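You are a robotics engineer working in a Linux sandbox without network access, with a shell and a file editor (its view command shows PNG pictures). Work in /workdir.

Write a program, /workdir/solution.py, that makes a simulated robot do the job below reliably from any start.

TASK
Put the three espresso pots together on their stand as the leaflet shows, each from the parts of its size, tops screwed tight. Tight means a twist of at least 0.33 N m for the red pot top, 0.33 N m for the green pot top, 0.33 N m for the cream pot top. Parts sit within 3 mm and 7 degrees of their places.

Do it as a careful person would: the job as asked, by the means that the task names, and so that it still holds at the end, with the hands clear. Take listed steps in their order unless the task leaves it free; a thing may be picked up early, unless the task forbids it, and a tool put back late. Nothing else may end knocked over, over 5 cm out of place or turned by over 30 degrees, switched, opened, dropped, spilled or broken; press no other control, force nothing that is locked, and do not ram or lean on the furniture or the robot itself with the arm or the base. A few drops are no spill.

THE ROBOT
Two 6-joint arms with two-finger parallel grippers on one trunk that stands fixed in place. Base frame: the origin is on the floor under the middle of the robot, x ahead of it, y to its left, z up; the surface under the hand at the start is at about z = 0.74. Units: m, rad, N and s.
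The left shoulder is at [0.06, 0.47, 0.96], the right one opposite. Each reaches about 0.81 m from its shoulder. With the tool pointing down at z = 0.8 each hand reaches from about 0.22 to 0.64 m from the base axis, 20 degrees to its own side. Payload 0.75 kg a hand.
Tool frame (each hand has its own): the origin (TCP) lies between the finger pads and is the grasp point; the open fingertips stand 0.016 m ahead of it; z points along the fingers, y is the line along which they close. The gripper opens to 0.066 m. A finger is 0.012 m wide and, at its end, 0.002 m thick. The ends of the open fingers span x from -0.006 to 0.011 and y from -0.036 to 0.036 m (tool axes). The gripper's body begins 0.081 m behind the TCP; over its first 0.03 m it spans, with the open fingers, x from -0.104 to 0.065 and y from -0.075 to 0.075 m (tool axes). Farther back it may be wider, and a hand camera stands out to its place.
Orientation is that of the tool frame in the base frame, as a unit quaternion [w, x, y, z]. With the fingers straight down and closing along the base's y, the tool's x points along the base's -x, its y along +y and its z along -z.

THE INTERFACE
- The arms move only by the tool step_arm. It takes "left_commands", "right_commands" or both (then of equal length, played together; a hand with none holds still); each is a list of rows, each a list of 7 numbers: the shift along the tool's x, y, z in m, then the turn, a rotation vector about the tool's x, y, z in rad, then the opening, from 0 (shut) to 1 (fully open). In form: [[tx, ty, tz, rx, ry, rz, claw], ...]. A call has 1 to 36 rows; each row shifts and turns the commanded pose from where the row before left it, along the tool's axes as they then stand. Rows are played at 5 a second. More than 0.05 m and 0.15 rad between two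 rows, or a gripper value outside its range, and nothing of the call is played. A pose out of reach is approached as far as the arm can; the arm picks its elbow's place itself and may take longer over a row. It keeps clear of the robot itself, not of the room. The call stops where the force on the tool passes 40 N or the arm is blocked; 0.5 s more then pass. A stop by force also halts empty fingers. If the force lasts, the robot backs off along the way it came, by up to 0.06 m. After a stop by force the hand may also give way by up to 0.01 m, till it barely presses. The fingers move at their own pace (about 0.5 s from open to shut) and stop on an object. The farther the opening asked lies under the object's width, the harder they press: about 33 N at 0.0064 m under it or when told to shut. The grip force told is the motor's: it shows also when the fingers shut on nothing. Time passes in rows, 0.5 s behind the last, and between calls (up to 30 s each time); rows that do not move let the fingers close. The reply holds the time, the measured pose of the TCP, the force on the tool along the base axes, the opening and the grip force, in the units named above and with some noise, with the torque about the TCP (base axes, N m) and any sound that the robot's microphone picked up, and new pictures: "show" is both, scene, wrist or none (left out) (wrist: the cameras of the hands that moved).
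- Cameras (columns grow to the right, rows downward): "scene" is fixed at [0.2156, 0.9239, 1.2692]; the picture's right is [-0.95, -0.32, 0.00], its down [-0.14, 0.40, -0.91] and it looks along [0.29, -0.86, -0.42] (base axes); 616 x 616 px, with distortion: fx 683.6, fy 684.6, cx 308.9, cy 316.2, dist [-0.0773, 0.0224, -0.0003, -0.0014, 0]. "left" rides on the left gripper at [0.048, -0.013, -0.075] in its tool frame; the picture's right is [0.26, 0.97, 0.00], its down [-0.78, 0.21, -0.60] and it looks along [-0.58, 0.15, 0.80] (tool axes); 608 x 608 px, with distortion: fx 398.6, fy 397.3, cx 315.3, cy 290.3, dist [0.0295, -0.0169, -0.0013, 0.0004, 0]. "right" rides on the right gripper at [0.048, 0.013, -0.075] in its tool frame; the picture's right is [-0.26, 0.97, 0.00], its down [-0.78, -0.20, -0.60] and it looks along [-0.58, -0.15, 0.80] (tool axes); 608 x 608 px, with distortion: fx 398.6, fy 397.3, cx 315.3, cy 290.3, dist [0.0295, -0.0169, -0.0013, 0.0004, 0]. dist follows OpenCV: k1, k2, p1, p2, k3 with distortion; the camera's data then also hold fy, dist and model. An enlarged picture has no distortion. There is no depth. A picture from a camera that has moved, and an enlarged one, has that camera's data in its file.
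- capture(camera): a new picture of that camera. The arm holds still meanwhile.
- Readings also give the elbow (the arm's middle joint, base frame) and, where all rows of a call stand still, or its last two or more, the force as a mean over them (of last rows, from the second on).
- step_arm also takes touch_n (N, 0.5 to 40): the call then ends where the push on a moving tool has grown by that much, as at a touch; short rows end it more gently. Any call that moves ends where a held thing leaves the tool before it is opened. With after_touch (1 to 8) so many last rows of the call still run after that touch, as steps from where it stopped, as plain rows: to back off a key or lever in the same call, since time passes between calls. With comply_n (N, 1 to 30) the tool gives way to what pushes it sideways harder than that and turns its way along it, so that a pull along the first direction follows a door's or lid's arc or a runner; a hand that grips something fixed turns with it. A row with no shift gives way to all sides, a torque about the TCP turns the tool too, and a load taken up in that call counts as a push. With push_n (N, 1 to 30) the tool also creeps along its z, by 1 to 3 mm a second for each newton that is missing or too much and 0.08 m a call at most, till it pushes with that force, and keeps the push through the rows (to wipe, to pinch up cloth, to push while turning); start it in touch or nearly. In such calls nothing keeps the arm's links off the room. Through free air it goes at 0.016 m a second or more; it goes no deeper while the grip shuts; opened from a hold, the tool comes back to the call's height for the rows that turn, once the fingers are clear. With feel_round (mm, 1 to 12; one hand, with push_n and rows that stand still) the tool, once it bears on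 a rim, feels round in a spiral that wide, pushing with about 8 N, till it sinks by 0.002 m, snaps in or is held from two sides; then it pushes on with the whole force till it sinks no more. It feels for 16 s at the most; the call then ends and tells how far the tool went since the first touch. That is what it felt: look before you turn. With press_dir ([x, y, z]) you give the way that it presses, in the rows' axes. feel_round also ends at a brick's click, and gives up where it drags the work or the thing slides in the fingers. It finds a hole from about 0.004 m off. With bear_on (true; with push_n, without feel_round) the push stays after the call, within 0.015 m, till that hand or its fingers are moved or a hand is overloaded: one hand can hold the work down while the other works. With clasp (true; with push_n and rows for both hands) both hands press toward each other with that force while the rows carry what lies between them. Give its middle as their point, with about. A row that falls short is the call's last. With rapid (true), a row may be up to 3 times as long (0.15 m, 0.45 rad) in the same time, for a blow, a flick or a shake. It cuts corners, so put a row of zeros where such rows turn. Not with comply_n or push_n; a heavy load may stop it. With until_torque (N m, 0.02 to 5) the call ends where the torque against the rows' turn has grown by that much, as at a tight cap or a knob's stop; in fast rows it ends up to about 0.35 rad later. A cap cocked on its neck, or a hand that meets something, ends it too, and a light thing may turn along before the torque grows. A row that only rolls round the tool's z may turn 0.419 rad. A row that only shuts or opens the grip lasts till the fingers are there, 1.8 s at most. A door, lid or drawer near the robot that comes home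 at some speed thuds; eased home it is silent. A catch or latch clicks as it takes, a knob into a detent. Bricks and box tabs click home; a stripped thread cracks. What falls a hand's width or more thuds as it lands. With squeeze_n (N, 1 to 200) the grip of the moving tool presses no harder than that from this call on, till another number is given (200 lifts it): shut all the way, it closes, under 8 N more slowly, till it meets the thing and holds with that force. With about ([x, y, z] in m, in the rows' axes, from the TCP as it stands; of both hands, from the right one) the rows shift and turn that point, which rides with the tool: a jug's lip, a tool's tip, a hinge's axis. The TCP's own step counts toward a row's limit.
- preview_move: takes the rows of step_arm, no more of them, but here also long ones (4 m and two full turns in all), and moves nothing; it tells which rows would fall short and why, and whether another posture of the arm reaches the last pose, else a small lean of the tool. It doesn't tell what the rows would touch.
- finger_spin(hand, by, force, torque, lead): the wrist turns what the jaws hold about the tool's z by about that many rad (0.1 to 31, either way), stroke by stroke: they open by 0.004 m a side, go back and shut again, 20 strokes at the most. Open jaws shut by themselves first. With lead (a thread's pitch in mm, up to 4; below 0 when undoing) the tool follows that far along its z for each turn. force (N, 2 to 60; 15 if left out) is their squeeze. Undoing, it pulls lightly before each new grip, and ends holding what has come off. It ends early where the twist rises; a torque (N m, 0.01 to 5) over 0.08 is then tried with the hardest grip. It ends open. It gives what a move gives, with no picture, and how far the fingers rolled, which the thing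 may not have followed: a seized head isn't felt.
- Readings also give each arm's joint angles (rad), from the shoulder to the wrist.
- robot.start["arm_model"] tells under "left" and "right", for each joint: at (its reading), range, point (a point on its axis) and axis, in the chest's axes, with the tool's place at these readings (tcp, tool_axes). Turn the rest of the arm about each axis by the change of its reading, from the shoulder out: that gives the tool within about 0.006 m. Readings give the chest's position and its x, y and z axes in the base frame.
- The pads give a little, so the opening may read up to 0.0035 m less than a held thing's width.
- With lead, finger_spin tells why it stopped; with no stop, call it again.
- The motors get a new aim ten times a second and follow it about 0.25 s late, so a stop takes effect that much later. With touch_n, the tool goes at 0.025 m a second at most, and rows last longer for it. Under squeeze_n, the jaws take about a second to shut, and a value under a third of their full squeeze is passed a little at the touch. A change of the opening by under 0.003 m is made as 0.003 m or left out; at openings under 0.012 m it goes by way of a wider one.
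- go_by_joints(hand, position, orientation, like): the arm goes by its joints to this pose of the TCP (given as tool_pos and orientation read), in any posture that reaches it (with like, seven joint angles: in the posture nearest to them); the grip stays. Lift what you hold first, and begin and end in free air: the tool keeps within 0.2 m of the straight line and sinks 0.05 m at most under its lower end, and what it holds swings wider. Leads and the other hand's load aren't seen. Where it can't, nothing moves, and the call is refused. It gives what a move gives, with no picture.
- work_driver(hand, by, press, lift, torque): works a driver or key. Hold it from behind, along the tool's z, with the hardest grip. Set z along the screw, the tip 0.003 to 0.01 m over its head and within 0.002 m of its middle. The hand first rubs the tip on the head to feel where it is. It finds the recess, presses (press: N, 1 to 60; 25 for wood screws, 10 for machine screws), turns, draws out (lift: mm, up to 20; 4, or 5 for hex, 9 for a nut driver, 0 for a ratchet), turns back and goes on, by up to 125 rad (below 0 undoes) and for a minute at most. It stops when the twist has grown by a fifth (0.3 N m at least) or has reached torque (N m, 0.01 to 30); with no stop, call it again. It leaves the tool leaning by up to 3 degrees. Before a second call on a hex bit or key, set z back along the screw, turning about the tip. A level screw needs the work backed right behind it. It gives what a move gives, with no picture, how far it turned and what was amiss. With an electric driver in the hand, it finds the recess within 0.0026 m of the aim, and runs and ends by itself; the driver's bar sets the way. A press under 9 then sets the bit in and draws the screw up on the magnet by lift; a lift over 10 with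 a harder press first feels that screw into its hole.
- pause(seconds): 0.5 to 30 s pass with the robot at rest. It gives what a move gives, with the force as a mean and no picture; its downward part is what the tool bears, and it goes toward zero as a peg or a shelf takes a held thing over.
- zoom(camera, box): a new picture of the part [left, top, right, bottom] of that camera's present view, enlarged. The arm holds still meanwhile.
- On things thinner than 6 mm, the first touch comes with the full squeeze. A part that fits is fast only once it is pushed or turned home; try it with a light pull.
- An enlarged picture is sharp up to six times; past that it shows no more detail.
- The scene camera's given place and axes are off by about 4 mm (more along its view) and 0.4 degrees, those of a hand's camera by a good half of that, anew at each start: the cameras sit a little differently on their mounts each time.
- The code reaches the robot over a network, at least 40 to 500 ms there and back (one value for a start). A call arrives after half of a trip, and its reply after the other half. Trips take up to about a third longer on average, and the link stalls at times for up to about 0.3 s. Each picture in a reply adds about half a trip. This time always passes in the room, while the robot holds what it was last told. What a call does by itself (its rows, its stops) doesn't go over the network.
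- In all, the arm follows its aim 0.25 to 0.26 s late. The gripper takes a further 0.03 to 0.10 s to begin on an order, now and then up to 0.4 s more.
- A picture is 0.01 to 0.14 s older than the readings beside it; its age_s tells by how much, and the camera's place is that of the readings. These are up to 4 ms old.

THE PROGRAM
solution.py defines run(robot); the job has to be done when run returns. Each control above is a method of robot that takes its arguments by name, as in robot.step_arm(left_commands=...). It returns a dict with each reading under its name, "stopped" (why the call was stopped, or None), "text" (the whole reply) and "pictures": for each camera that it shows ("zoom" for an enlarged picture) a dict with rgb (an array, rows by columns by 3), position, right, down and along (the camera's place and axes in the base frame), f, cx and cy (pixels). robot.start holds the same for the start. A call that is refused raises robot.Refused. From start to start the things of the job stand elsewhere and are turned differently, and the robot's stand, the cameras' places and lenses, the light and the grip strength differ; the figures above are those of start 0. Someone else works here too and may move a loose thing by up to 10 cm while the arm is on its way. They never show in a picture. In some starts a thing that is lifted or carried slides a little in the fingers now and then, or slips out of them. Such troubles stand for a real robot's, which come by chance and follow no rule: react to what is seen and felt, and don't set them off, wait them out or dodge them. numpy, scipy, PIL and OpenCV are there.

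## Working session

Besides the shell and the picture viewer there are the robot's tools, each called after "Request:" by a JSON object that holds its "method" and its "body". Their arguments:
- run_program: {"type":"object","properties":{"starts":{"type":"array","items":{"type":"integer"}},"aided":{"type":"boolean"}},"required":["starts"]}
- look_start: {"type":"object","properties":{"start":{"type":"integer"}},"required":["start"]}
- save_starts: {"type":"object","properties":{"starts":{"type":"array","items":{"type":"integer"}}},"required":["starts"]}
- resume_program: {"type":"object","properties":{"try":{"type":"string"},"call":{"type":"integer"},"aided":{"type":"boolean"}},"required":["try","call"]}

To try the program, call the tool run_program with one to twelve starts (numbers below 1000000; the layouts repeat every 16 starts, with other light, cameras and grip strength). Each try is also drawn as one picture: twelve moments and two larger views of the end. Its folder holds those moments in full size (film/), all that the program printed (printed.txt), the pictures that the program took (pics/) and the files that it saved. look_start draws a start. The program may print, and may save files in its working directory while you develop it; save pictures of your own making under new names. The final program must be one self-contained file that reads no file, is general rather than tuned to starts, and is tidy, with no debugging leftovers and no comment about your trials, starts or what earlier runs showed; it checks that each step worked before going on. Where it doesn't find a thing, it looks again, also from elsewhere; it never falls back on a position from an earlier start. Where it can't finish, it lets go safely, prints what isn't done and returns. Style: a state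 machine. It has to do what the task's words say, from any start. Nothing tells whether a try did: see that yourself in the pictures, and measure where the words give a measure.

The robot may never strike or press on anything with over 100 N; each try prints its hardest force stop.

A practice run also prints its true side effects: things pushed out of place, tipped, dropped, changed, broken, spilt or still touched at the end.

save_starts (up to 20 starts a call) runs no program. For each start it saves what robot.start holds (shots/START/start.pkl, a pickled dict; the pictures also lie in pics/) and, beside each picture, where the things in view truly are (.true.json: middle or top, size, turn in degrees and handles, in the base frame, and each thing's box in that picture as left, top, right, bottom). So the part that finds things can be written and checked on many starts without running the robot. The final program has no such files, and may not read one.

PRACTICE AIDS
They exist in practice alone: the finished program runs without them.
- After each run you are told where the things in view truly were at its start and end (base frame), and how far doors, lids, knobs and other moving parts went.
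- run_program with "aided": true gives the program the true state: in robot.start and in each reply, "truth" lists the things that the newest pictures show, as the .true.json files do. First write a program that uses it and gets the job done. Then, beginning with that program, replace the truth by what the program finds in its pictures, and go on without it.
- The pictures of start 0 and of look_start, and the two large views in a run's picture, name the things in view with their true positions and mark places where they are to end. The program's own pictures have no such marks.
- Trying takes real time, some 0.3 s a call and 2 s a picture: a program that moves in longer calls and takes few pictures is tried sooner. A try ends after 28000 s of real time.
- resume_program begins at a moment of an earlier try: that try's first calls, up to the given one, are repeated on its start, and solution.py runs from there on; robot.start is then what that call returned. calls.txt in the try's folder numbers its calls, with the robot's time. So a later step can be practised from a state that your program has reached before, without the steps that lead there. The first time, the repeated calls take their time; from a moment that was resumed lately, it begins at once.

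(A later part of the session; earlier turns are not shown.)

```bash
cd /workdir; cat src/30_vision.py src/40_shapes.py
```

```text
# ---------------------------------------------------------------- pictures and edge fitting

FINE = np.array([2.5, 1.5, 1, 0.6, 0.5]) * MM


class View:
    """A picture with its camera's pose, and the part of it that the fingers cover."""

    def __init__(self, picture, pose):
        self.rgb, self.pose = picture["rgb"], pose
        self.focal = np.array([picture["f"], picture.get("fy", picture["f"])])
        self.centre = np.array([picture["cx"], picture["cy"]])
        self.distortion = np.array(picture.get("dist", np.zeros(5)), float)
        self.size = np.array(self.rgb.shape[1::-1])
        self.image, self.blurs = cv2.GaussianBlur(self.rgb.astype(np.uint16) * 256, (0, 0), 0.8), {}
        self.covered, self.balance = np.zeros(self.rgb.shape[:2], np.uint8), np.ones(3)

    @property
    def eye(self):
        return self.pose[:3, 3]

    def project(self, points):
        local = (np.asarray(points) - self.eye) @ self.pose[:3, :3]
        depth = np.maximum(local[..., 2], 5 * MM)
        x, y = local[..., 0] / depth, local[..., 1] / depth
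        k1, k2, p1, p2, k3 = self.distortion
        r2 = np.minimum(x * x + y * y, 2.0)
        gain = 1 + r2 * (k1 + r2 * (k2 + r2 * k3))
        return np.stack([x * gain + 2 * p1 * x * y + p2 * (r2 + 2 * x * x),
                         y * gain + p1 * (r2 + 2 * y * y) + 2 * p2 * x * y], -1) * self.focal + self.centre

    def scale(self, point):
        """Pixels per metre at a point."""
        return self.focal[0] / max((point - self.eye) @ self.pose[:3, 2], 0.02)

    def blurred(self, width):
        level = max(0, round(np.log2(width)))
        if level not in self.blurs:
            self.blurs[level] = cv2.GaussianBlur(self.rgb, (0, 0), 0.6 * 2 ** level)
        return self.blurs[level]

    def cover(self, hulls):
        for hull in hulls:
            corners = np.clip(self.project(hull), -20000, 20000).astype(np.int32)
            cv2.fillConvexPoly(self.covered, cv2.convexHull(corners), 1)

    def shows(self, pixels):
        inside = np.all((pixels > 3) & (pixels < self.size - 4), axis=-1)
        index = np.clip(pixels, 0, self.size - 1).astype(int)
        return inside & (self.covered[index[..., 1], index[..., 0]] == 0)

    def sample(self, pixels, image=None):
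        grid = np.asarray(pixels, np.float32)
        grid = grid if grid.ndim == 3 else grid[None]
        image, depth = (self.image, 256) if image is None else (image, 1)
        values = cv2.remap(image, grid[..., 0], grid[..., 1], cv2.INTER_LINEAR, borderMode=cv2.BORDER_REPLICATE) / np.float32(depth)
        return values if np.ndim(pixels) == 3 else values[0]

    def find_edges(self, pixels, normals, signed, reach):
        """Offset along each normal to the likeliest edge within reach, and its strength."""
        steps = np.arange(-reach - 1.5, reach + 1.51, 0.5)
        line = pixels[:, None] + normals[:, None] * steps[:, None]
        side = normals[:, None, ::-1] * [1.5, -1.5]
        profile = sum(self.sample(line + k * side) for k in (-1, 0, 1)) / 3
        change = profile[:, 2:] - profile[:, :-2]
        slope = np.where(signed[:, None], change.mean(2), length(change) / np.sqrt(3))
        middle, steps = slope[:, 1:-1], steps[2:-2]
        peak = (middle >= slope[:, :-2]) & (middle > slope[:, 2:]) & (middle > 1.0)
        merit = np.where(peak, np.abs(middle) ** 0.7 * np.exp(-0.5 * (1.3 * steps / reach) ** 2), 0)
        row, best = np.arange(len(pixels)), merit.argmax(1)
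        a, b, c = (slope[row, best + k] for k in range(3))
        return steps[best] + 0.25 * (a - c) / np.minimum(a - 2 * b + c, -1e-6), np.where(merit.max(1) > 0, b, 0)


def hidden(points, eye, hiders):
    found = np.zeros(len(points), bool)
    for hider in hiders:
        back = inverse(hider.pose)
        found |= hider.shape.hides(apply(back, points), apply(back, eye), 1 * MM)
    return found


class Outline:
    """The edges of a shape that one view should show, as points with normals in the picture.

    A shape lists an edge point as nine numbers: its place, its tangent, and the direction
    of the brighter side (zero if that may be either).
    """

    def __init__(self, shape, pose, view, hiders=()):
        edges = shape.edges(apply(inverse(pose), view.eye))
        points = apply(pose, edges[:, :3])
        keep = view.shows(view.project(points))
        keep[keep] = ~hidden(points[keep], view.eye, hiders)
        self.view, self.local = view, edges[keep, :3]
        self.pixels = view.project(points[keep])
        along, bright = (view.project(apply(pose, self.local + 1e-4 * edges[keep, k:k + 3])) - self.pixels
                         for k in (3, 6))
        self.normals = unit(along)[:, ::-1] * [1, -1]
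        self.normals[(bright * self.normals).sum(1) < 0] *= -1
        self.signed = edges[keep, 6:].any(1)
        self.offsets, self.strengths = np.zeros((2, len(self.local)))

    def search(self, reach):
        if len(self.local):
            self.offsets, self.strengths = self.view.find_edges(self.pixels, self.normals, self.signed, reach)
        return self

    def misses(self, pose):
        """Distances in pixels from the edges found to the shape at this pose."""
        return ((self.view.project(apply(pose, self.local)) - self.pixels) * self.normals).sum(1) - self.offsets


def slid(shape, pose, views, reach, hiders=(), axes=np.eye(3)):
    """The pose slid along the first two axes to where the views show the shape's edges best, and that merit."""
    step = max(0.5 * MM, reach / 16, 1 / max(view.scale(pose[:3, 3]) for view in views))
    grid = np.array(list(itertools.product(np.arange(-reach, reach + step / 2, step), repeat=2)))
    merit, count = np.zeros(len(grid)), 10
    for view in views:
        outline = Outline(shape, pose, view, hiders)
        if len(outline.local):
            points, width = apply(pose, outline.local), max(1.0, step * view.scale(pose[:3, 3]))
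            slope = np.stack([view.project(points + MM * axes[:, k]) - outline.pixels for k in (X, Y)], 1) / MM
            pixels, across = outline.pixels[:, None] + grid @ slope, outline.normals[:, None] * width
            change = view.sample(pixels + across, view.blurred(width)) - view.sample(pixels - across, view.blurred(width))
            strength = np.where(outline.signed[:, None], change.mean(2), 0.8 * length(change) / np.sqrt(3))
            merit += np.tanh(strength / 25).sum(0)
            count += len(points)
    best = np.argmax(merit * (1 - 0.1 * (length(grid) / reach) ** 2))
    return shift(*(axes[:, :2] @ grid[best])) @ pose, merit[best] / count


class Fit:
    """Pose of a shape that best matches the edges in some views, held near a prior by its spread.

    The spread gives standard deviations of a step (shift, turn) in the given axes.
    """

    def __init__(self, shape, prior, spread, views, reaches, hiders=(), start=None, axes=np.eye(3)):
        self.pose = prior if start is None else start
        stiffness = np.kron(np.eye(2), axes.T) / np.array(spread)[:, None]
        for reach in reaches:
            pixels = [max(1.5, reach * view.scale(self.pose[:3, 3])) for view in views]
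            self.outlines = [Outline(shape, self.pose, v, hiders).search(p) for v, p in zip(views, pixels)]
            counts = [len(outline.local) for outline in self.outlines]
            soft = np.repeat(np.maximum(np.array(pixels) / 5, 0.5), counts)
            strengths = np.concatenate([outline.strengths for outline in self.outlines])
            trust = np.clip(strengths / 8, 0, 1) * 0.1 / soft ** 2
            slope = np.stack([self.misses(nudged(self.pose, step)) for step in np.eye(6) * 1e-6], 1)
            slope = (slope - self.misses(self.pose)[:, None]) / 1e-6
            for width in (4, 2, 1, 1):
                misses = self.misses(self.pose)
                weights = trust / (1 + (misses / soft / width) ** 2) ** 1.5
                self.information = slope.T @ (slope * weights[:, None])
                pull = slope.T @ (weights * misses) + stiffness.T @ stiffness @ between(prior, self.pose)
                self.pose = nudged(self.pose, -np.linalg.solve(self.information + stiffness.T @ stiffness, pull))
        self.count = len(strengths)
        hits = np.clip(strengths / 5, 0, 1) * np.exp(-0.5 * (self.misses(self.pose) / (1.6 * soft)) ** 2)
        self.support = hits.sum() / (self.count + 10)

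    def misses(self, pose):
        return np.concatenate([outline.misses(pose) for outline in self.outlines])


def surest(fits):
    return max(fits, key=lambda fit: fit.support)


def line_edge(start, end, bright=(0, 0, 0), count=20):
    start, end = np.array(start, float), np.array(end, float)
    shares = (np.arange(count)[:, None] + 0.5) / count
    return np.hstack([start + shares * (end - start), np.tile([*unit(end - start), *bright], (count, 1))])


def ring_edge(radius, height, outward=0, upward=0, sides=0, count=60):
    """A level circle or polygon; the brighter side lies so far outward and upward of it."""
    angle = (np.arange(count) + 0.5) * 2 * np.pi / count
    facing = angle - wrapped(angle - np.pi / sides, 2 * np.pi / sides) if sides else angle
    radius = radius * np.cos(np.pi / sides) / np.cos(angle - facing) if sides else radius
    cos, sin, one = np.cos(facing), np.sin(facing), np.ones(count)
    return np.stack([radius * np.cos(angle), radius * np.sin(angle), height * one, -sin, cos, 0 * one,
                     outward * cos, outward * sin, upward * one], 1)


# ---------------------------------------------------------------- shapes

class Fingers:
    """Both fingers at an opening, in the tool frame. Lengths of one finger are in mm from its inner face."""

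    TIP, COLOUR = np.array([3.0, 0, 16]) * MM, np.array([1.07, 1, 0.89])
    BLADE = [(-1.8, 0, 16), (7.8, 0, 16), (7.8, 2.2, 16), (-1.8, 2.2, 16),
             (-19, 4.7, -32), (-19, 23, -32), (22, 4.7, -32), (18, 23, -32)]
    KNUCKLE = [(x, y, z) for y in (6.5, 27) for x, z in ((-19, -32), (16, -32), (24, -42), (28, -54), (20, -70), (-27, -58))]

    def __init__(self, opening):
        self.opening = opening

    def both(self, points):
        points = np.array(points) * MM + [0, self.opening / 2, 0]
        return points, points * [1, -1, 1]

    def hulls(self, margin=0.7 * MM):
        return [hull + margin * np.sign(hull - hull.mean(0)) for hull in self.both(self.BLADE) + self.both(self.KNUCKLE)]

    def ends(self):
        return np.vstack(self.both(np.linspace(self.BLADE[0:4:3], self.BLADE[1:3], 3).reshape(-1, 3)))

    def points(self):
        blade = np.linspace(self.BLADE[:4], np.array(self.BLADE)[[4, 6, 7, 5]], 5).reshape(-1, 3)
        return np.vstack(self.both(np.vstack([blade, self.KNUCKLE])))

    def edges(self, eye):
        corners = self.both([(4.7, 0, 16), (-0.7, 0, 16), (-2.6, 0.2, 13.7), (-18.3, 4.56, -30),
                             (8.42, 2.95, 14), (13.25, 13.42, -10)])
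        return np.vstack([edge for side, c in zip((1, -1), corners) for edge in (
            line_edge(c[0], c[1], (0, -side, 1), 10), line_edge(c[2], c[3], (-1, -side, 0), 30),
            line_edge(c[4], c[5], (0, side, 1), 30))])


class Body:
    """A shape at a pose."""

    def __init__(self, shape, pose):
        self.shape, self.pose = shape, pose

    def genuine(self, pose, view, hiders):
        """Whether what has its outline at this pose also has its surface."""
        return True


class Ring:
    """A ring seat of the stand; the origin lies on the deck in its middle."""

    TOP, WALL, BEVEL = 6 * MM, 4.5 * MM, 0.75 * MM
    faceted = 0, 0

    def __init__(self, size):
        self.radius, self.height = (37.6 + 4 * size) * MM, 0.0

    def edges(self, eye):
        found = []
        for radius, facing in ((self.radius, 1), (self.radius - self.WALL, -1)):
            for height, upward in ((self.TOP - self.BEVEL, 1), (self.BEVEL, -1)):
                ring = ring_edge(radius, height, upward=upward)
                found.append(ring[facing * (unit(ring[:, :2]) * unit(eye - ring[:, :3])[:, :2]).sum(1) > 0.15])
        return np.vstack(found)


class Stand:
    """The board with its three ring seats; the origin lies under its middle."""

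    HALF, DECK = np.array([125, 108.5]) * MM, 12 * MM
    RINGS = [Ring(size) for size in range(3)]
    SEATS = np.array([(-72.0, -55.25, 12), (68.27, -53.25, 12), (0.17, 55.13, 12)]) * MM
    SPOTS = np.array([(-88, 70, 12), (88, 70, 12), (-3, -78, 12)]) * MM

    def edges(self, eye):
        found = [ring.edges(eye - seat) + np.r_[seat, np.zeros(6)] for ring, seat in zip(self.RINGS, self.SEATS)]
        corners = np.array([(1, 1), (-1, 1), (-1, -1), (1, -1)]) * (self.HALF - 0.6 * MM)
        for a, b in zip(corners, np.roll(corners, -1, 0)):
            outward = unit(a + b)
            if outward @ (eye[:2] - a) < 0:
                found.append(line_edge([*a, self.DECK], [*b, self.DECK], [*outward, 0], 40))
        return np.vstack(found)


class Leaflet:
    """The leaning card; the origin lies under the middle of its lower edge."""

    FACE = shift(z=4 * MM) @ turn(Y, 30 * DEG)
    HALF_WIDTH, HEIGHT = 211 * MM, 300 * MM
    CORNERS = apply(FACE, np.array([(0, 1, 1), (0, 1, 0), (0, -1, 0), (0, -1, 1)]) * [0, HALF_WIDTH, HEIGHT])

    def edges(self, eye):
        return np.vstack([line_edge(a, b, count=40) for a, b in zip(self.CORNERS, self.CORNERS[1:])])


class Lathe:
    """A part that is round or ten-sided about its z axis, with the origin under its middle.

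    All is given in mm. slices: (height, inner radius, outer radius) from bottom to top;
    faceted: the heights between which it is ten-sided; rims: (radius, height, outward, upward)
    as for ring_edge; flanks: (radius, height, radius, height, outward) of walls seen in outline;
    ribs: (radius, height, radius, height) of the edges between the ten sides.
    """

    def __init__(self, slices, rims, flanks=(), faceted=(0, 0), ribs=()):
        self.slices, self.faceted = np.array(slices) * MM, np.array(faceted) * MM
        self.rims, self.flanks = rims, flanks
        self.height, self.radius = self.slices[-1, 0], self.slices[:, 2].max()
        self.levels = np.unique(np.r_[self.slices[:, 0], np.arange(0, self.height, 4 * MM)])
        corners = turn(Z, np.arange(10) * np.pi / 5)[:, :3, :3] * MM
        self.rings = np.vstack(
            [ring_edge(r * MM, z * MM, outward, upward, 10 * self.is_faceted(z * MM), 60 if r > 10 else 24 if r > 6 else 16)
             for r, z, outward, upward in rims]
            + [line_edge(corner @ [r0, 0, z0], corner @ [r1, 0, z1], count=7) for r0, z0, r1, z1 in ribs for corner in corners])

    def is_faceted(self, height):
        return (height > self.faceted[0]) & (height < self.faceted[1])

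    def walls(self, heights):
        return (np.interp(heights, self.slices[:, 0], self.slices[:, k]) for k in (1, 2))

    def depths(self, points):
        """How far under its top those points lie that are in line with its wall."""
        radius, (inner, outer) = length(points[..., :2]), self.walls(points[..., Z])
        return np.where((radius > inner - MM) & (radius < outer + MM), self.height - points[..., Z], -1)

    def hides(self, points, eye, margin):
        """Which points have this part between them and the eye."""
        rays = eye - points
        share = (self.levels - points[:, 2:]) / (rays[:, 2:] + 1e-9)
        passed, z = (share < 1) & (share * np.abs(rays[:, 2:]) > 0.3 * MM), self.levels
        if abs(eye[Z] - self.height / 2) < length(eye[:2]):
            abreast = -(points * rays)[:, :2].sum(1, keepdims=True) / (rays[:, :2] ** 2).sum(1, keepdims=True)
            more = abreast + np.linspace(-1, 1, 7) * self.radius / length(rays)[:, None]
            heights = points[:, 2:] + more * rays[:, 2:]
            passed = np.hstack([passed, (more * length(rays)[:, None] > 3 * MM) & (heights > 0) & (heights < self.height)])
            share, z = np.hstack([share, more]), np.hstack([np.broadcast_to(z, share.shape), heights])
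        x, y = (points[:, k:k + 1] + share * rays[:, k:k + 1] for k in (X, Y))
        facet = np.cos(wrapped(np.arctan2(y, x) - np.pi / 10, np.pi / 5)) / np.cos(np.pi / 10)
        radius = np.hypot(x, y) * np.where(self.is_faceted(z), facet, 1)
        inner, outer = self.walls(z)
        outside, within = passed & (radius > outer + margin), passed & (radius < inner - margin)
        starts_outside = np.hypot(points[:, 0], points[:, 1]) > np.mean([*self.walls(points[:, 2])], 0) + margin
        starts_outside &= points[:, 2] < self.height - 4 * MM
        return (passed & ~outside & ~within).any(1) | ((outside.any(1) | starts_outside) & within.any(1))

    def edges(self, eye):
        found = [self.rings]
        bearing, distance = np.arctan2(eye[1], eye[0]), np.hypot(eye[0], eye[1])
        for r0, z0, r1, z1, outward in self.flanks:
            cosine = (r0 * MM + (eye[2] - z0 * MM) * (r1 - r0) / (z1 - z0)) / (distance + 1e-9)
            for angle in bearing + np.arccos(cosine) * np.array([1, -1]) if abs(cosine) < 1 else ():
                out = np.array([np.cos(angle), np.sin(angle), 0])
                found.append(line_edge((r0 * out + [0, 0, z0]) * MM, (r1 * out + [0, 0, z1]) * MM, outward * out, 10))
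        found = np.vstack(found)
        return found[~self.hides(found[:, :3], eye, 0)]
```

```bash
cd /workdir; cat src/42_parts.py
```

```text
# ---------------------------------------------------------------- the parts

SIZES = ("small", "medium", "large")
SPINS = np.arange(20) * np.pi / 10

# Colours, as the ranges of log(red / green) and log(blue / green).
METAL = (-0.04, 0.09), (-0.13, 0.05)
RED = (0.6, 5.0), (-0.8, 0.5)
GREEN = (-1.5, -0.25), (-0.6, -0.15)
CREAM = (-0.01, 0.24), (-0.43, -0.03)
BROWN = (0.22, 0.45), (-0.7, -0.38)


class Part(Body):
    """A thing on the table. The class attributes give lengths in mm and tilts in degrees."""

    LIFTS = 0, 4, 8, 12                 # heights over the table at which it may stand
    TOPPLED = ()                        # tilts at which it may lie
    COLOURS, PATCH = (METAL,) * 3, (0.4, 0.7)  # its colours by size, taken at these shares of its first rim
    LEAST, CLEAR = 0.4, 0.65            # the support from which a fit counts as a find, and as beyond doubt
    PITCHES = np.arange(-16, 22) / 20   # leans of the fingers at which it may be taken, in rad
    AWKWARD = 1.0                       # the cost of such a lean
    SQUEEZE, HOLD = 10, 0               # the grip in N, and a firmer one once the fingers are on it
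    SLACK = 3.5                         # how much wider than planned the grip may come out
    PLAY = 0.002, 0.0005, 0.002, 0.01, 0.15, 0.05  # the spread of its pose in the fingers, in m and rad
    TIPS = -7, 0, 7                     # tilts toward one finger that it may have there
    TIPPY = False                       # whether it may fall over when it is set down
    RESTS_ON, SPINS = None, SPINS       # what takes it, and its turns there
    ENTRY = 8                           # the height over its place at which it is still free
    INSERT = False                      # whether it goes where the fingers cannot follow, and is let go over that
    OFF_CENTRE = 4.5                    # how far from its place it may seem to be
    ASKEW = ((2, 5),)                   # lifts and tilts at which it may ride on an edge of its place

    level = 0.0                         # the height of its place over the top of what takes it
    nose = 0.0                          # the height of the part of it that has to find the way in
    bite = 0.0                          # how far behind the fingertips it is gripped
    tight = True

    def __init__(self, size):
        self.size, self.name = size, f"{SIZES[size]} {type(self).__name__.lower()}"
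        super().__init__(self.form(4 * size, 8 * size), None)
        self.held_shape, self.middle = self.shape, np.array([0, 0, self.shape.height * 0.7])
        self.placed, self.suspect, self.lost_at = False, False, None
        self.setbacks, self.failures = 0, []

    def colours(self, pose, view):
        """Pixels of its own colour in a view. On its side, what does not face upward may mirror the table."""
        if lying(pose):
            heights = np.linspace(0.15, 0.8, 16) * self.shape.height
            facing = unit((unit(view.eye - pose[:3, 3]) + [0, 0, 1]) @ pose[:3, :2])
            patch = np.c_[np.outer([*self.shape.walls(heights)][1], facing), heights]
        else:
            radius, height = np.array(self.shape.rims[0][:2]) * MM
            patch = np.vstack([ring_edge(radius * share, height, count=16)[:, :3] for share in self.PATCH])
        pixels = view.project(apply(pose, patch))
        return list(np.minimum(view.sample(pixels)[view.shows(pixels)] * view.balance, 255 * view.balance.min()))

    def likeness(self, colours):
        """How well some pixels agree with its colour, from 0 to 1."""
        if not colours:
            return 0.0
        red, green, blue = np.median(colours, 0) + 1
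        hue, (low, high) = np.log([red / green, blue / green]), np.transpose(self.COLOURS[self.size])
        return np.exp(-0.5 * (length(hue - np.clip(hue, low, high)) / 0.08) ** 2)

    def grain(self, pose, height, view, hiders):
        """The steps in brightness between neighbouring points that the view shows of a level face in its first rim."""
        face = apply(pose, np.vstack([ring_edge(self.shape.rims[0][0] * MM * share, height, count=48)[:, :3]
                                      for share in np.linspace(0.1, 0.85, 14)]))
        pixels = view.project(face)
        clear = (view.shows(pixels) & ~hidden(face, view.eye, hiders)).reshape(14, 48)
        brightness = np.log(view.sample(pixels).mean(1) + 10).reshape(14, 48)
        return np.abs(np.diff(brightness, axis=0))[clear[1:] & clear[:-1]]

    def oriented(self, pose, views):
        """The pose turned to agree with the views; most parts look the same all round."""
        return pose

    def unease(self, poses, distance, angle):
        """How much each tool pose is like those at which something has gone wrong with it."""
        return sum(np.exp(-(length((poses - failure)[:, :3, 3]) / distance) ** 2
                          - ((poses - failure)[:, :3, :3] ** 2).sum((1, 2)) / 2 / angle ** 2)
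                   for failure in self.failures) + np.zeros(len(poses))

    def points(self):
        return np.vstack([ring_edge(radius, height, count=8)[:, :3] for height, _, radius in self.shape.slices])

    def levelled(self, pose):
        """The pose made upright about its first rim, if it nearly is."""
        rim = shift(z=self.shape.rims[0][1] * MM)
        return shift(*(pose @ rim)[:3, 3]) @ turn(Z, yaw_of(pose)) @ inverse(rim) if tilt_of(pose) < 4 * DEG else pose

    def sits(self, place, lenient):
        """Whether it is in its place, as nearly as the cameras can tell."""
        miss, spin = (self.pose - place)[:3, 3] / MM, wrapped(yaw_of(self.pose) - yaw_of(place), np.pi / 5)
        tilt, twisted = tilt_of(self.pose) / DEG, len(self.SPINS) < len(SPINS) and abs(spin) > 6 * DEG
        down = miss[Z] < 3.2 and tilt < 4.5 if lenient else miss[Z] < 2 and tilt < 2.7
        flat = miss[Z] < 3.6 and tilt < 1.2 and not self.INSERT
        return length(miss[:2]) < self.OFF_CENTRE + 0.5 * lenient and (down or flat) and not twisted

    def nearly_sits(self, place):
        """Whether a nudge from the side may bring it home."""
        miss = (self.pose - place)[:3, 3] / MM
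        return self.INSERT and length(miss[:2]) < 13 and miss[Z] < 8 and tilt_of(self.pose) < 7 * DEG

    def over(self):
        """The height over a grasp at which the fingertips are clear of it."""
        return self.shape.radius + 10 * MM if lying(self.pose) else self.depth + self.bite + 7 * MM

    def hover(self):
        """The height over its place at which it is clear of what takes it."""
        return max(self.ENTRY * MM, -self.level) + 6 * MM

    def lowest(self, pose):
        """The height of its lowest point at a pose."""
        return pose[2, 3] + (self.shape.slices[:, 0] * pose[2, 2] - self.shape.slices[:, 2] * np.sin(tilt_of(pose))).min()

    def distance(self, points):
        """How far points are from the cylinder round it."""
        local = apply(inverse(self.pose), points)
        return np.maximum(np.hypot(local[..., X], local[..., Y]) - self.shape.radius,
                          np.abs(local[..., Z] - self.shape.height / 2) - self.shape.height / 2)

    def restings(self):
        """Its poses when it has toppled onto the origin."""
        poses = [turn(Y, tilt * DEG) @ turn(Z, np.pi / 10) for tilt in self.TOPPLED]
        return [shift(*-apply(pose, self.middle)[:2], -self.lowest(pose)) @ pose for pose in poses]

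    def slants(self):
        """Its poses at all the slants that it may have after a fall, with its middle at the origin."""
        tilts = (0, 14, 28, 45) + (66, 86, 106, 130, 155, 180) * bool(self.TOPPLED)
        return [turn(Z, heading) @ turn(Y, tilt) @ turn(Z, -heading) @ shift(*-self.middle) for tilt in np.array(tilts) * DEG
                for heading in np.linspace(0, 2 * np.pi, int(18 * np.sin(tilt)) + 1, endpoint=False)]

    def rim(self, pose):
        return apply(pose, [0, 0, self.shape.rims[0][1] * MM])

    def overlies(self, pose, other):
        """Whether it would lie on top of the other part at this pose, and not so evenly as to be mistaken for it."""
        offset = self.rim(pose) - other.rim(other.pose)
        return offset[Z] > -3 * MM and length(offset) > 5 * MM

    def clashes(self, pose, other):
        """Whether it would be in the other part's place at this pose."""
        apart = length((apply(pose, self.middle) - apply(other.pose, other.middle))[:2])
        return apart < 0.7 * (self.shape.radius + other.shape.radius) and not self.nests(other)

    def nests(self, other):
        return {type(self), type(other)} == {Cup, Basket}

    def grasps(self, pitch):
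        """Sets of like tool poses in the part's frame. The pads touch it at a depth under its top, a bite behind their tips."""
        pad = Fingers.TIP + [2 * MM * np.sin(2 * pitch), 0, -self.bite]
        return [turn(Z, SPINS) @ shift(z=self.shape.height - self.depth) @ tool_down(0, pitch) @ shift(*-pad)]


class Boiler(Part):
    TOPPLED, SQUEEZE, ENTRY, SLACK, CLEAR = (101,), 20, 9, 5.5, 0.55

    def form(self, wider, taller):
        neck, base, top = 22.5 + wider, 32 + wider, 50 + taller
        bore, collar = neck - 4.5, neck + 2.5
        self.width, self.depth, self.bite = (2 * neck + 0.3) * MM, 2.5 * MM, 5.5 * MM
        return Lathe([(0, 0, base), (2.5, 0, base), (top - 14.1, bore, neck + 1.6), (top - 14, bore, collar),
                      (top - 10.5, bore, collar), (top - 10, bore, collar - 0.6), (top - 9.9, bore, neck),
                      (top - 0.6, bore, neck), (top, bore, neck - 0.65)],
                     [(bore, top, 1, 0), (neck, top - 0.6, 0, 0), (collar, top - 10.5, 0, 0), (base, 2.5, 0, 0)],
                     faceted=(-1, top - 14.05), ribs=[(base + 0.05, 2.5, neck + 1.65, top - 14.1)])


class Basket(Part):
    LIFTS, TOPPLED, LEAST, SQUEEZE = (0, 8, 11), (64, 76), 0.4, 10
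    ENTRY, INSERT, RESTS_ON, PITCHES, AWKWARD = 19, True, Boiler, np.r_[np.arange(-18, 19) / 10, 0.85, 0.95], 0.7
    ASKEW, HOLD, TIPPY, TIPS = ((2, 5), (10, 19)), 20, True, range(-21, 22, 7)

    def form(self, wider, taller):
        flange, cup, top = 21.75 + wider, 17.25 + wider, 46 + taller
        bore, floor, neck = cup - 1.3, top - 20.1, top - 32
        self.width, self.depth, self.bite = 2 * flange * MM, 4 * MM, 7 * MM
        self.level, self.nose = (4 - top) * MM, floor * MM
        return Lathe([(0, 0, 4.5), (neck, 0, 4.5), (floor, 0, cup), (floor + 0.1, bore, cup), (top - 4.1, bore, cup - 0.1),
                      (top - 4, bore, flange), (top - 3.1, bore, flange), (top - 3, bore, cup - 0.1), (top, bore, cup - 0.1)],
                     [(cup - 1.55, top, 1, 0), (flange - 0.2, top - 3.1, 0, 0), (cup, floor, 0, 0), (4.5, 0, 0, 0)],
                     [(4.5, 0, 4.5, neck, 0), (4.5, neck, cup, floor, 0), (cup, floor, cup, top - 5, 0)])

    def genuine(self, pose, view, hiders):
        """An empty boiler has much the same rims, but no sieve within them."""
        grain = self.grain(pose, self.nose + 1.5 * MM, view, [*hiders, Body(self.shape, pose)])
        return len(grain) < 40 or np.percentile(grain, 70) > 0.095


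class Gasket(Part):
    LIFTS, LEAST, PATCH, SLACK, OFF_CENTRE, TIPS = (0, 8, 15), 0.45, (0.91,), 1.5, 3, range(-30, 31, 10)
    ENTRY, INSERT, RESTS_ON, level, PLAY = 5, True, Basket, -3 * MM, (0.003, 0.001, 0.003, 0.1, 0.1, 0.1)

    def __init__(self, size):
        """In the fingers it may be brighter or darker than what is behind it."""
        super().__init__(size)
        outer, inner = (rim[0] for rim in self.shape.rims)
        self.held_shape = Lathe([(0.7, inner, outer), (3.2, inner, outer)],
                                [(radius, z, 0, 0) for z in (3.2, 0.75) for radius in (outer, inner)])

    def form(self, wider, taller):
        outer = 22.5 + wider
        self.width, self.depth = 4.5 * MM, 2.7 * MM
        return Lathe([(0, outer - 4.5, outer), (3.5, outer - 4.5, outer)], [(outer, 3.3, -1, 0), (outer - 4.5, 3.3, 1, 0)])

    def grasps(self, pitch):
        """It is taken by its wall, so that it stays round."""
        wall = self.shape.radius - self.width / 2
        tool = shift(6.5 * MM * np.sin(pitch), 0, (1.5 + 1.9 * abs(np.sin(pitch))) * MM) @ tool_down(0, pitch)
        return [turn(Z, SPINS) @ tool @ shift(y=side * wall) @ shift(*-Fingers.TIP) for side in (1, -1)]


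class Disc(Part):
    LIFTS, LEAST, SQUEEZE, OFF_CENTRE = (0, 8, 15), 0.55, 8, 3
    ENTRY, INSERT, RESTS_ON, level = 3.7, True, Basket, -2.4 * MM

    def form(self, wider, taller):
        outer = 22.5 + wider
        self.width, self.depth, self.bite = 2 * outer * MM, 0.5 * MM, 2.7 * MM
        return Lathe([(0, 0, outer - 7.5), (2.9, 0, outer - 7.5), (3, 0, outer), (4, 0, outer)], [(outer - 0.45, 4, 0, 0)])

    def genuine(self, pose, view, hiders):
        """A bare gasket has much the same outline, but no plain face within it."""
        grain = self.grain(pose, self.shape.height, view, hiders)
        return len(grain) > 0 and np.percentile(grain, 85) < 0.07


class Top(Part):
    """Its frame is turned so that the handle is at the middle of the last side."""

    TOPPLED, COLOURS, SQUEEZE, ENTRY, SLACK = (86,), (RED, GREEN, CREAM), 200, 13, 6
    RESTS_ON, PITCHES, AWKWARD, HANDLE = Boiler, np.arange(-8, 9) / 10, 2.0, -np.pi / 10
    PLAY = 0.002, 0.002, 0.002, 0.05, 0.05, 0.05

    def form(self, wider, taller):
        rim, waist, collar, top = 31.05 + wider, 24.5 + wider, 26.6 + wider, 63 + taller
        self.width, self.depth, self.slope = 2.6 * MM, 14 * MM, np.arctan2(rim - waist, top - 18)
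        self.level, self.span, self.tight = -3.5 * MM, (2 * rim - 26) * MM, False
        self.turned, self.twists, self.push, self.drift = 0.0, [], 14, 0.0
        return Lathe([(0, 0, collar), (16, 0, collar), (17.9, 0, waist), (18, waist - 2.55, waist), (top, rim - 2.55, rim)],
                     [(rim, top, 0, 0), (rim - 2.55, top, 1, 0), (collar, 0.5, 0, 0), (waist + 0.05, 18.4, 0, 0)],
                     faceted=(17.5, top + 1), ribs=[(waist + 0.1, 18.5, rim + 0.05, top)])

    def grasps(self, pitch):
        """It is too wide for the gripper, and is taken by a side that has neither handle nor spout."""
        wall = (self.shape.radius - self.width / 2) * np.cos(np.pi / 10) - self.depth * np.tan(self.slope)
        sides = turn(Z, self.HANDLE + np.array([1, 2, 3, 4, 6, 7, 8, 9]) * np.pi / 5)
        return [sides @ shift(wall, 0, self.shape.height - self.depth) @ turn(Y, self.slope) @ turn(Z, way * np.pi / 2)
                @ shift(x=8 * MM * np.sin(pitch)) @ tool_down(0, pitch) @ shift(*-Fingers.TIP) for way in (1, -1)]

    def oriented(self, pose, views):
        """The pose turned by whole sides, so that the handle is where the views show a dark grey stripe."""
        poses, score = pose @ turn(Z, SPINS[::2]), np.r_[0.1, np.zeros(9)]
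        stripes = [(self.shape.radius + out * MM, side * MM, self.shape.height - 7 * MM)
                   for side in (-10, 0, 10) for out in (8, 12, 16, 20)]
        for view in views:
            pixels = view.project(apply(poses @ turn(Z, self.HANDLE), stripes))
            left, middle, right = np.log(view.sample(pixels) + 8).reshape(10, 3, 4, 3).swapaxes(0, 1)
            darker = np.clip(np.minimum(left.max(-1), right.max(-1)) - middle.max(-1), -0.1, 0.6)
            score += ((darker * (np.ptp(middle, axis=-1) < 0.35) - 0.1) * view.shows(pixels)[:, 4:8]).mean(1)
        return poses[score.argmax()]

    def distance(self, points):
        handle = apply(self.pose @ turn(Z, self.HANDLE), [self.shape.radius + 12 * MM, 0, self.shape.height - 15 * MM])
        return np.minimum(super().distance(points), length(points - handle) - 20 * MM)

    def rises(self):
        """By how much the twist of each stroke lay over that of the first, free-running ones."""
        return np.array(self.twists) - (np.median(self.twists[:5]) if self.twists else 0)

    def hub(self, lean):
        """The point of the tool that stays in the middle of the rim while the spread fingers turn the top.

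        Fingers that lean far stay back a little, to keep their tips off the far wall.
        """
        back = max(0, lean - 0.5) * (18 - 4 * self.size)
        return np.array([2 + 12 * lean - back * np.cos(lean), 0, back * np.sin(lean)]) * MM

    def spread(self, way, shares):
        """The tool poses at these shares (from 1 to -1) of a stroke."""
        rim = shift(*apply(self.pose, [0, 0, self.shape.height]))
        return rim @ tool_down(way.heading + way.half * np.asarray(shares), way.lean) @ shift(*-self.hub(way.lean))


class Lid(Part):
    LIFTS, LEAST, PATCH, COLOURS, SQUEEZE = (0, 4, 8), 0.45, (0.55, 0.8), (RED, GREEN, CREAM), 20
    RESTS_ON, level, SPINS, ENTRY = Top, -6 * MM, SPINS[::2], 9

    def form(self, wider, taller):
        rim = 31 + wider
        self.width, self.depth, self.bite = 15 * MM, 4 * MM, 7 * MM
        return Lathe([(0, 0, rim - 4.5), (5.9, 0, rim - 4.5), (6, 0, rim), (8.1, 0, rim), (16.6, 0, 6.5), (16.7, 0, 4.4),
                      (31.5, 0, 7.5), (33, 0, 6)],
                     [(rim, 8.1, 0, 0), (7.55, 31.5, 0, 0), (4.6, 16.8, 0, 0)], [(4.65, 17.5, 7.55, 31.5, 1)], faceted=(5.95, 15))


class Cup(Part):
    """A holder on the tray: no part of a pot, but in the way."""

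    LIFTS, LEAST, COLOURS = (8,), 0.5, (BROWN,) * 3

    def form(self, wider, taller):
        outer, top = 19.2 + wider, 27 + taller
        return Lathe([(0, outer - 4, outer), (top, outer - 4, outer)],
                     [(outer - 4, top, 1, 0), (outer, top, 0, 0), (outer, 0.3, 0, 0)], [(outer, 0, outer, top, 0)])


STEPS = Boiler, Basket, Gasket, Disc, Top, Lid
```

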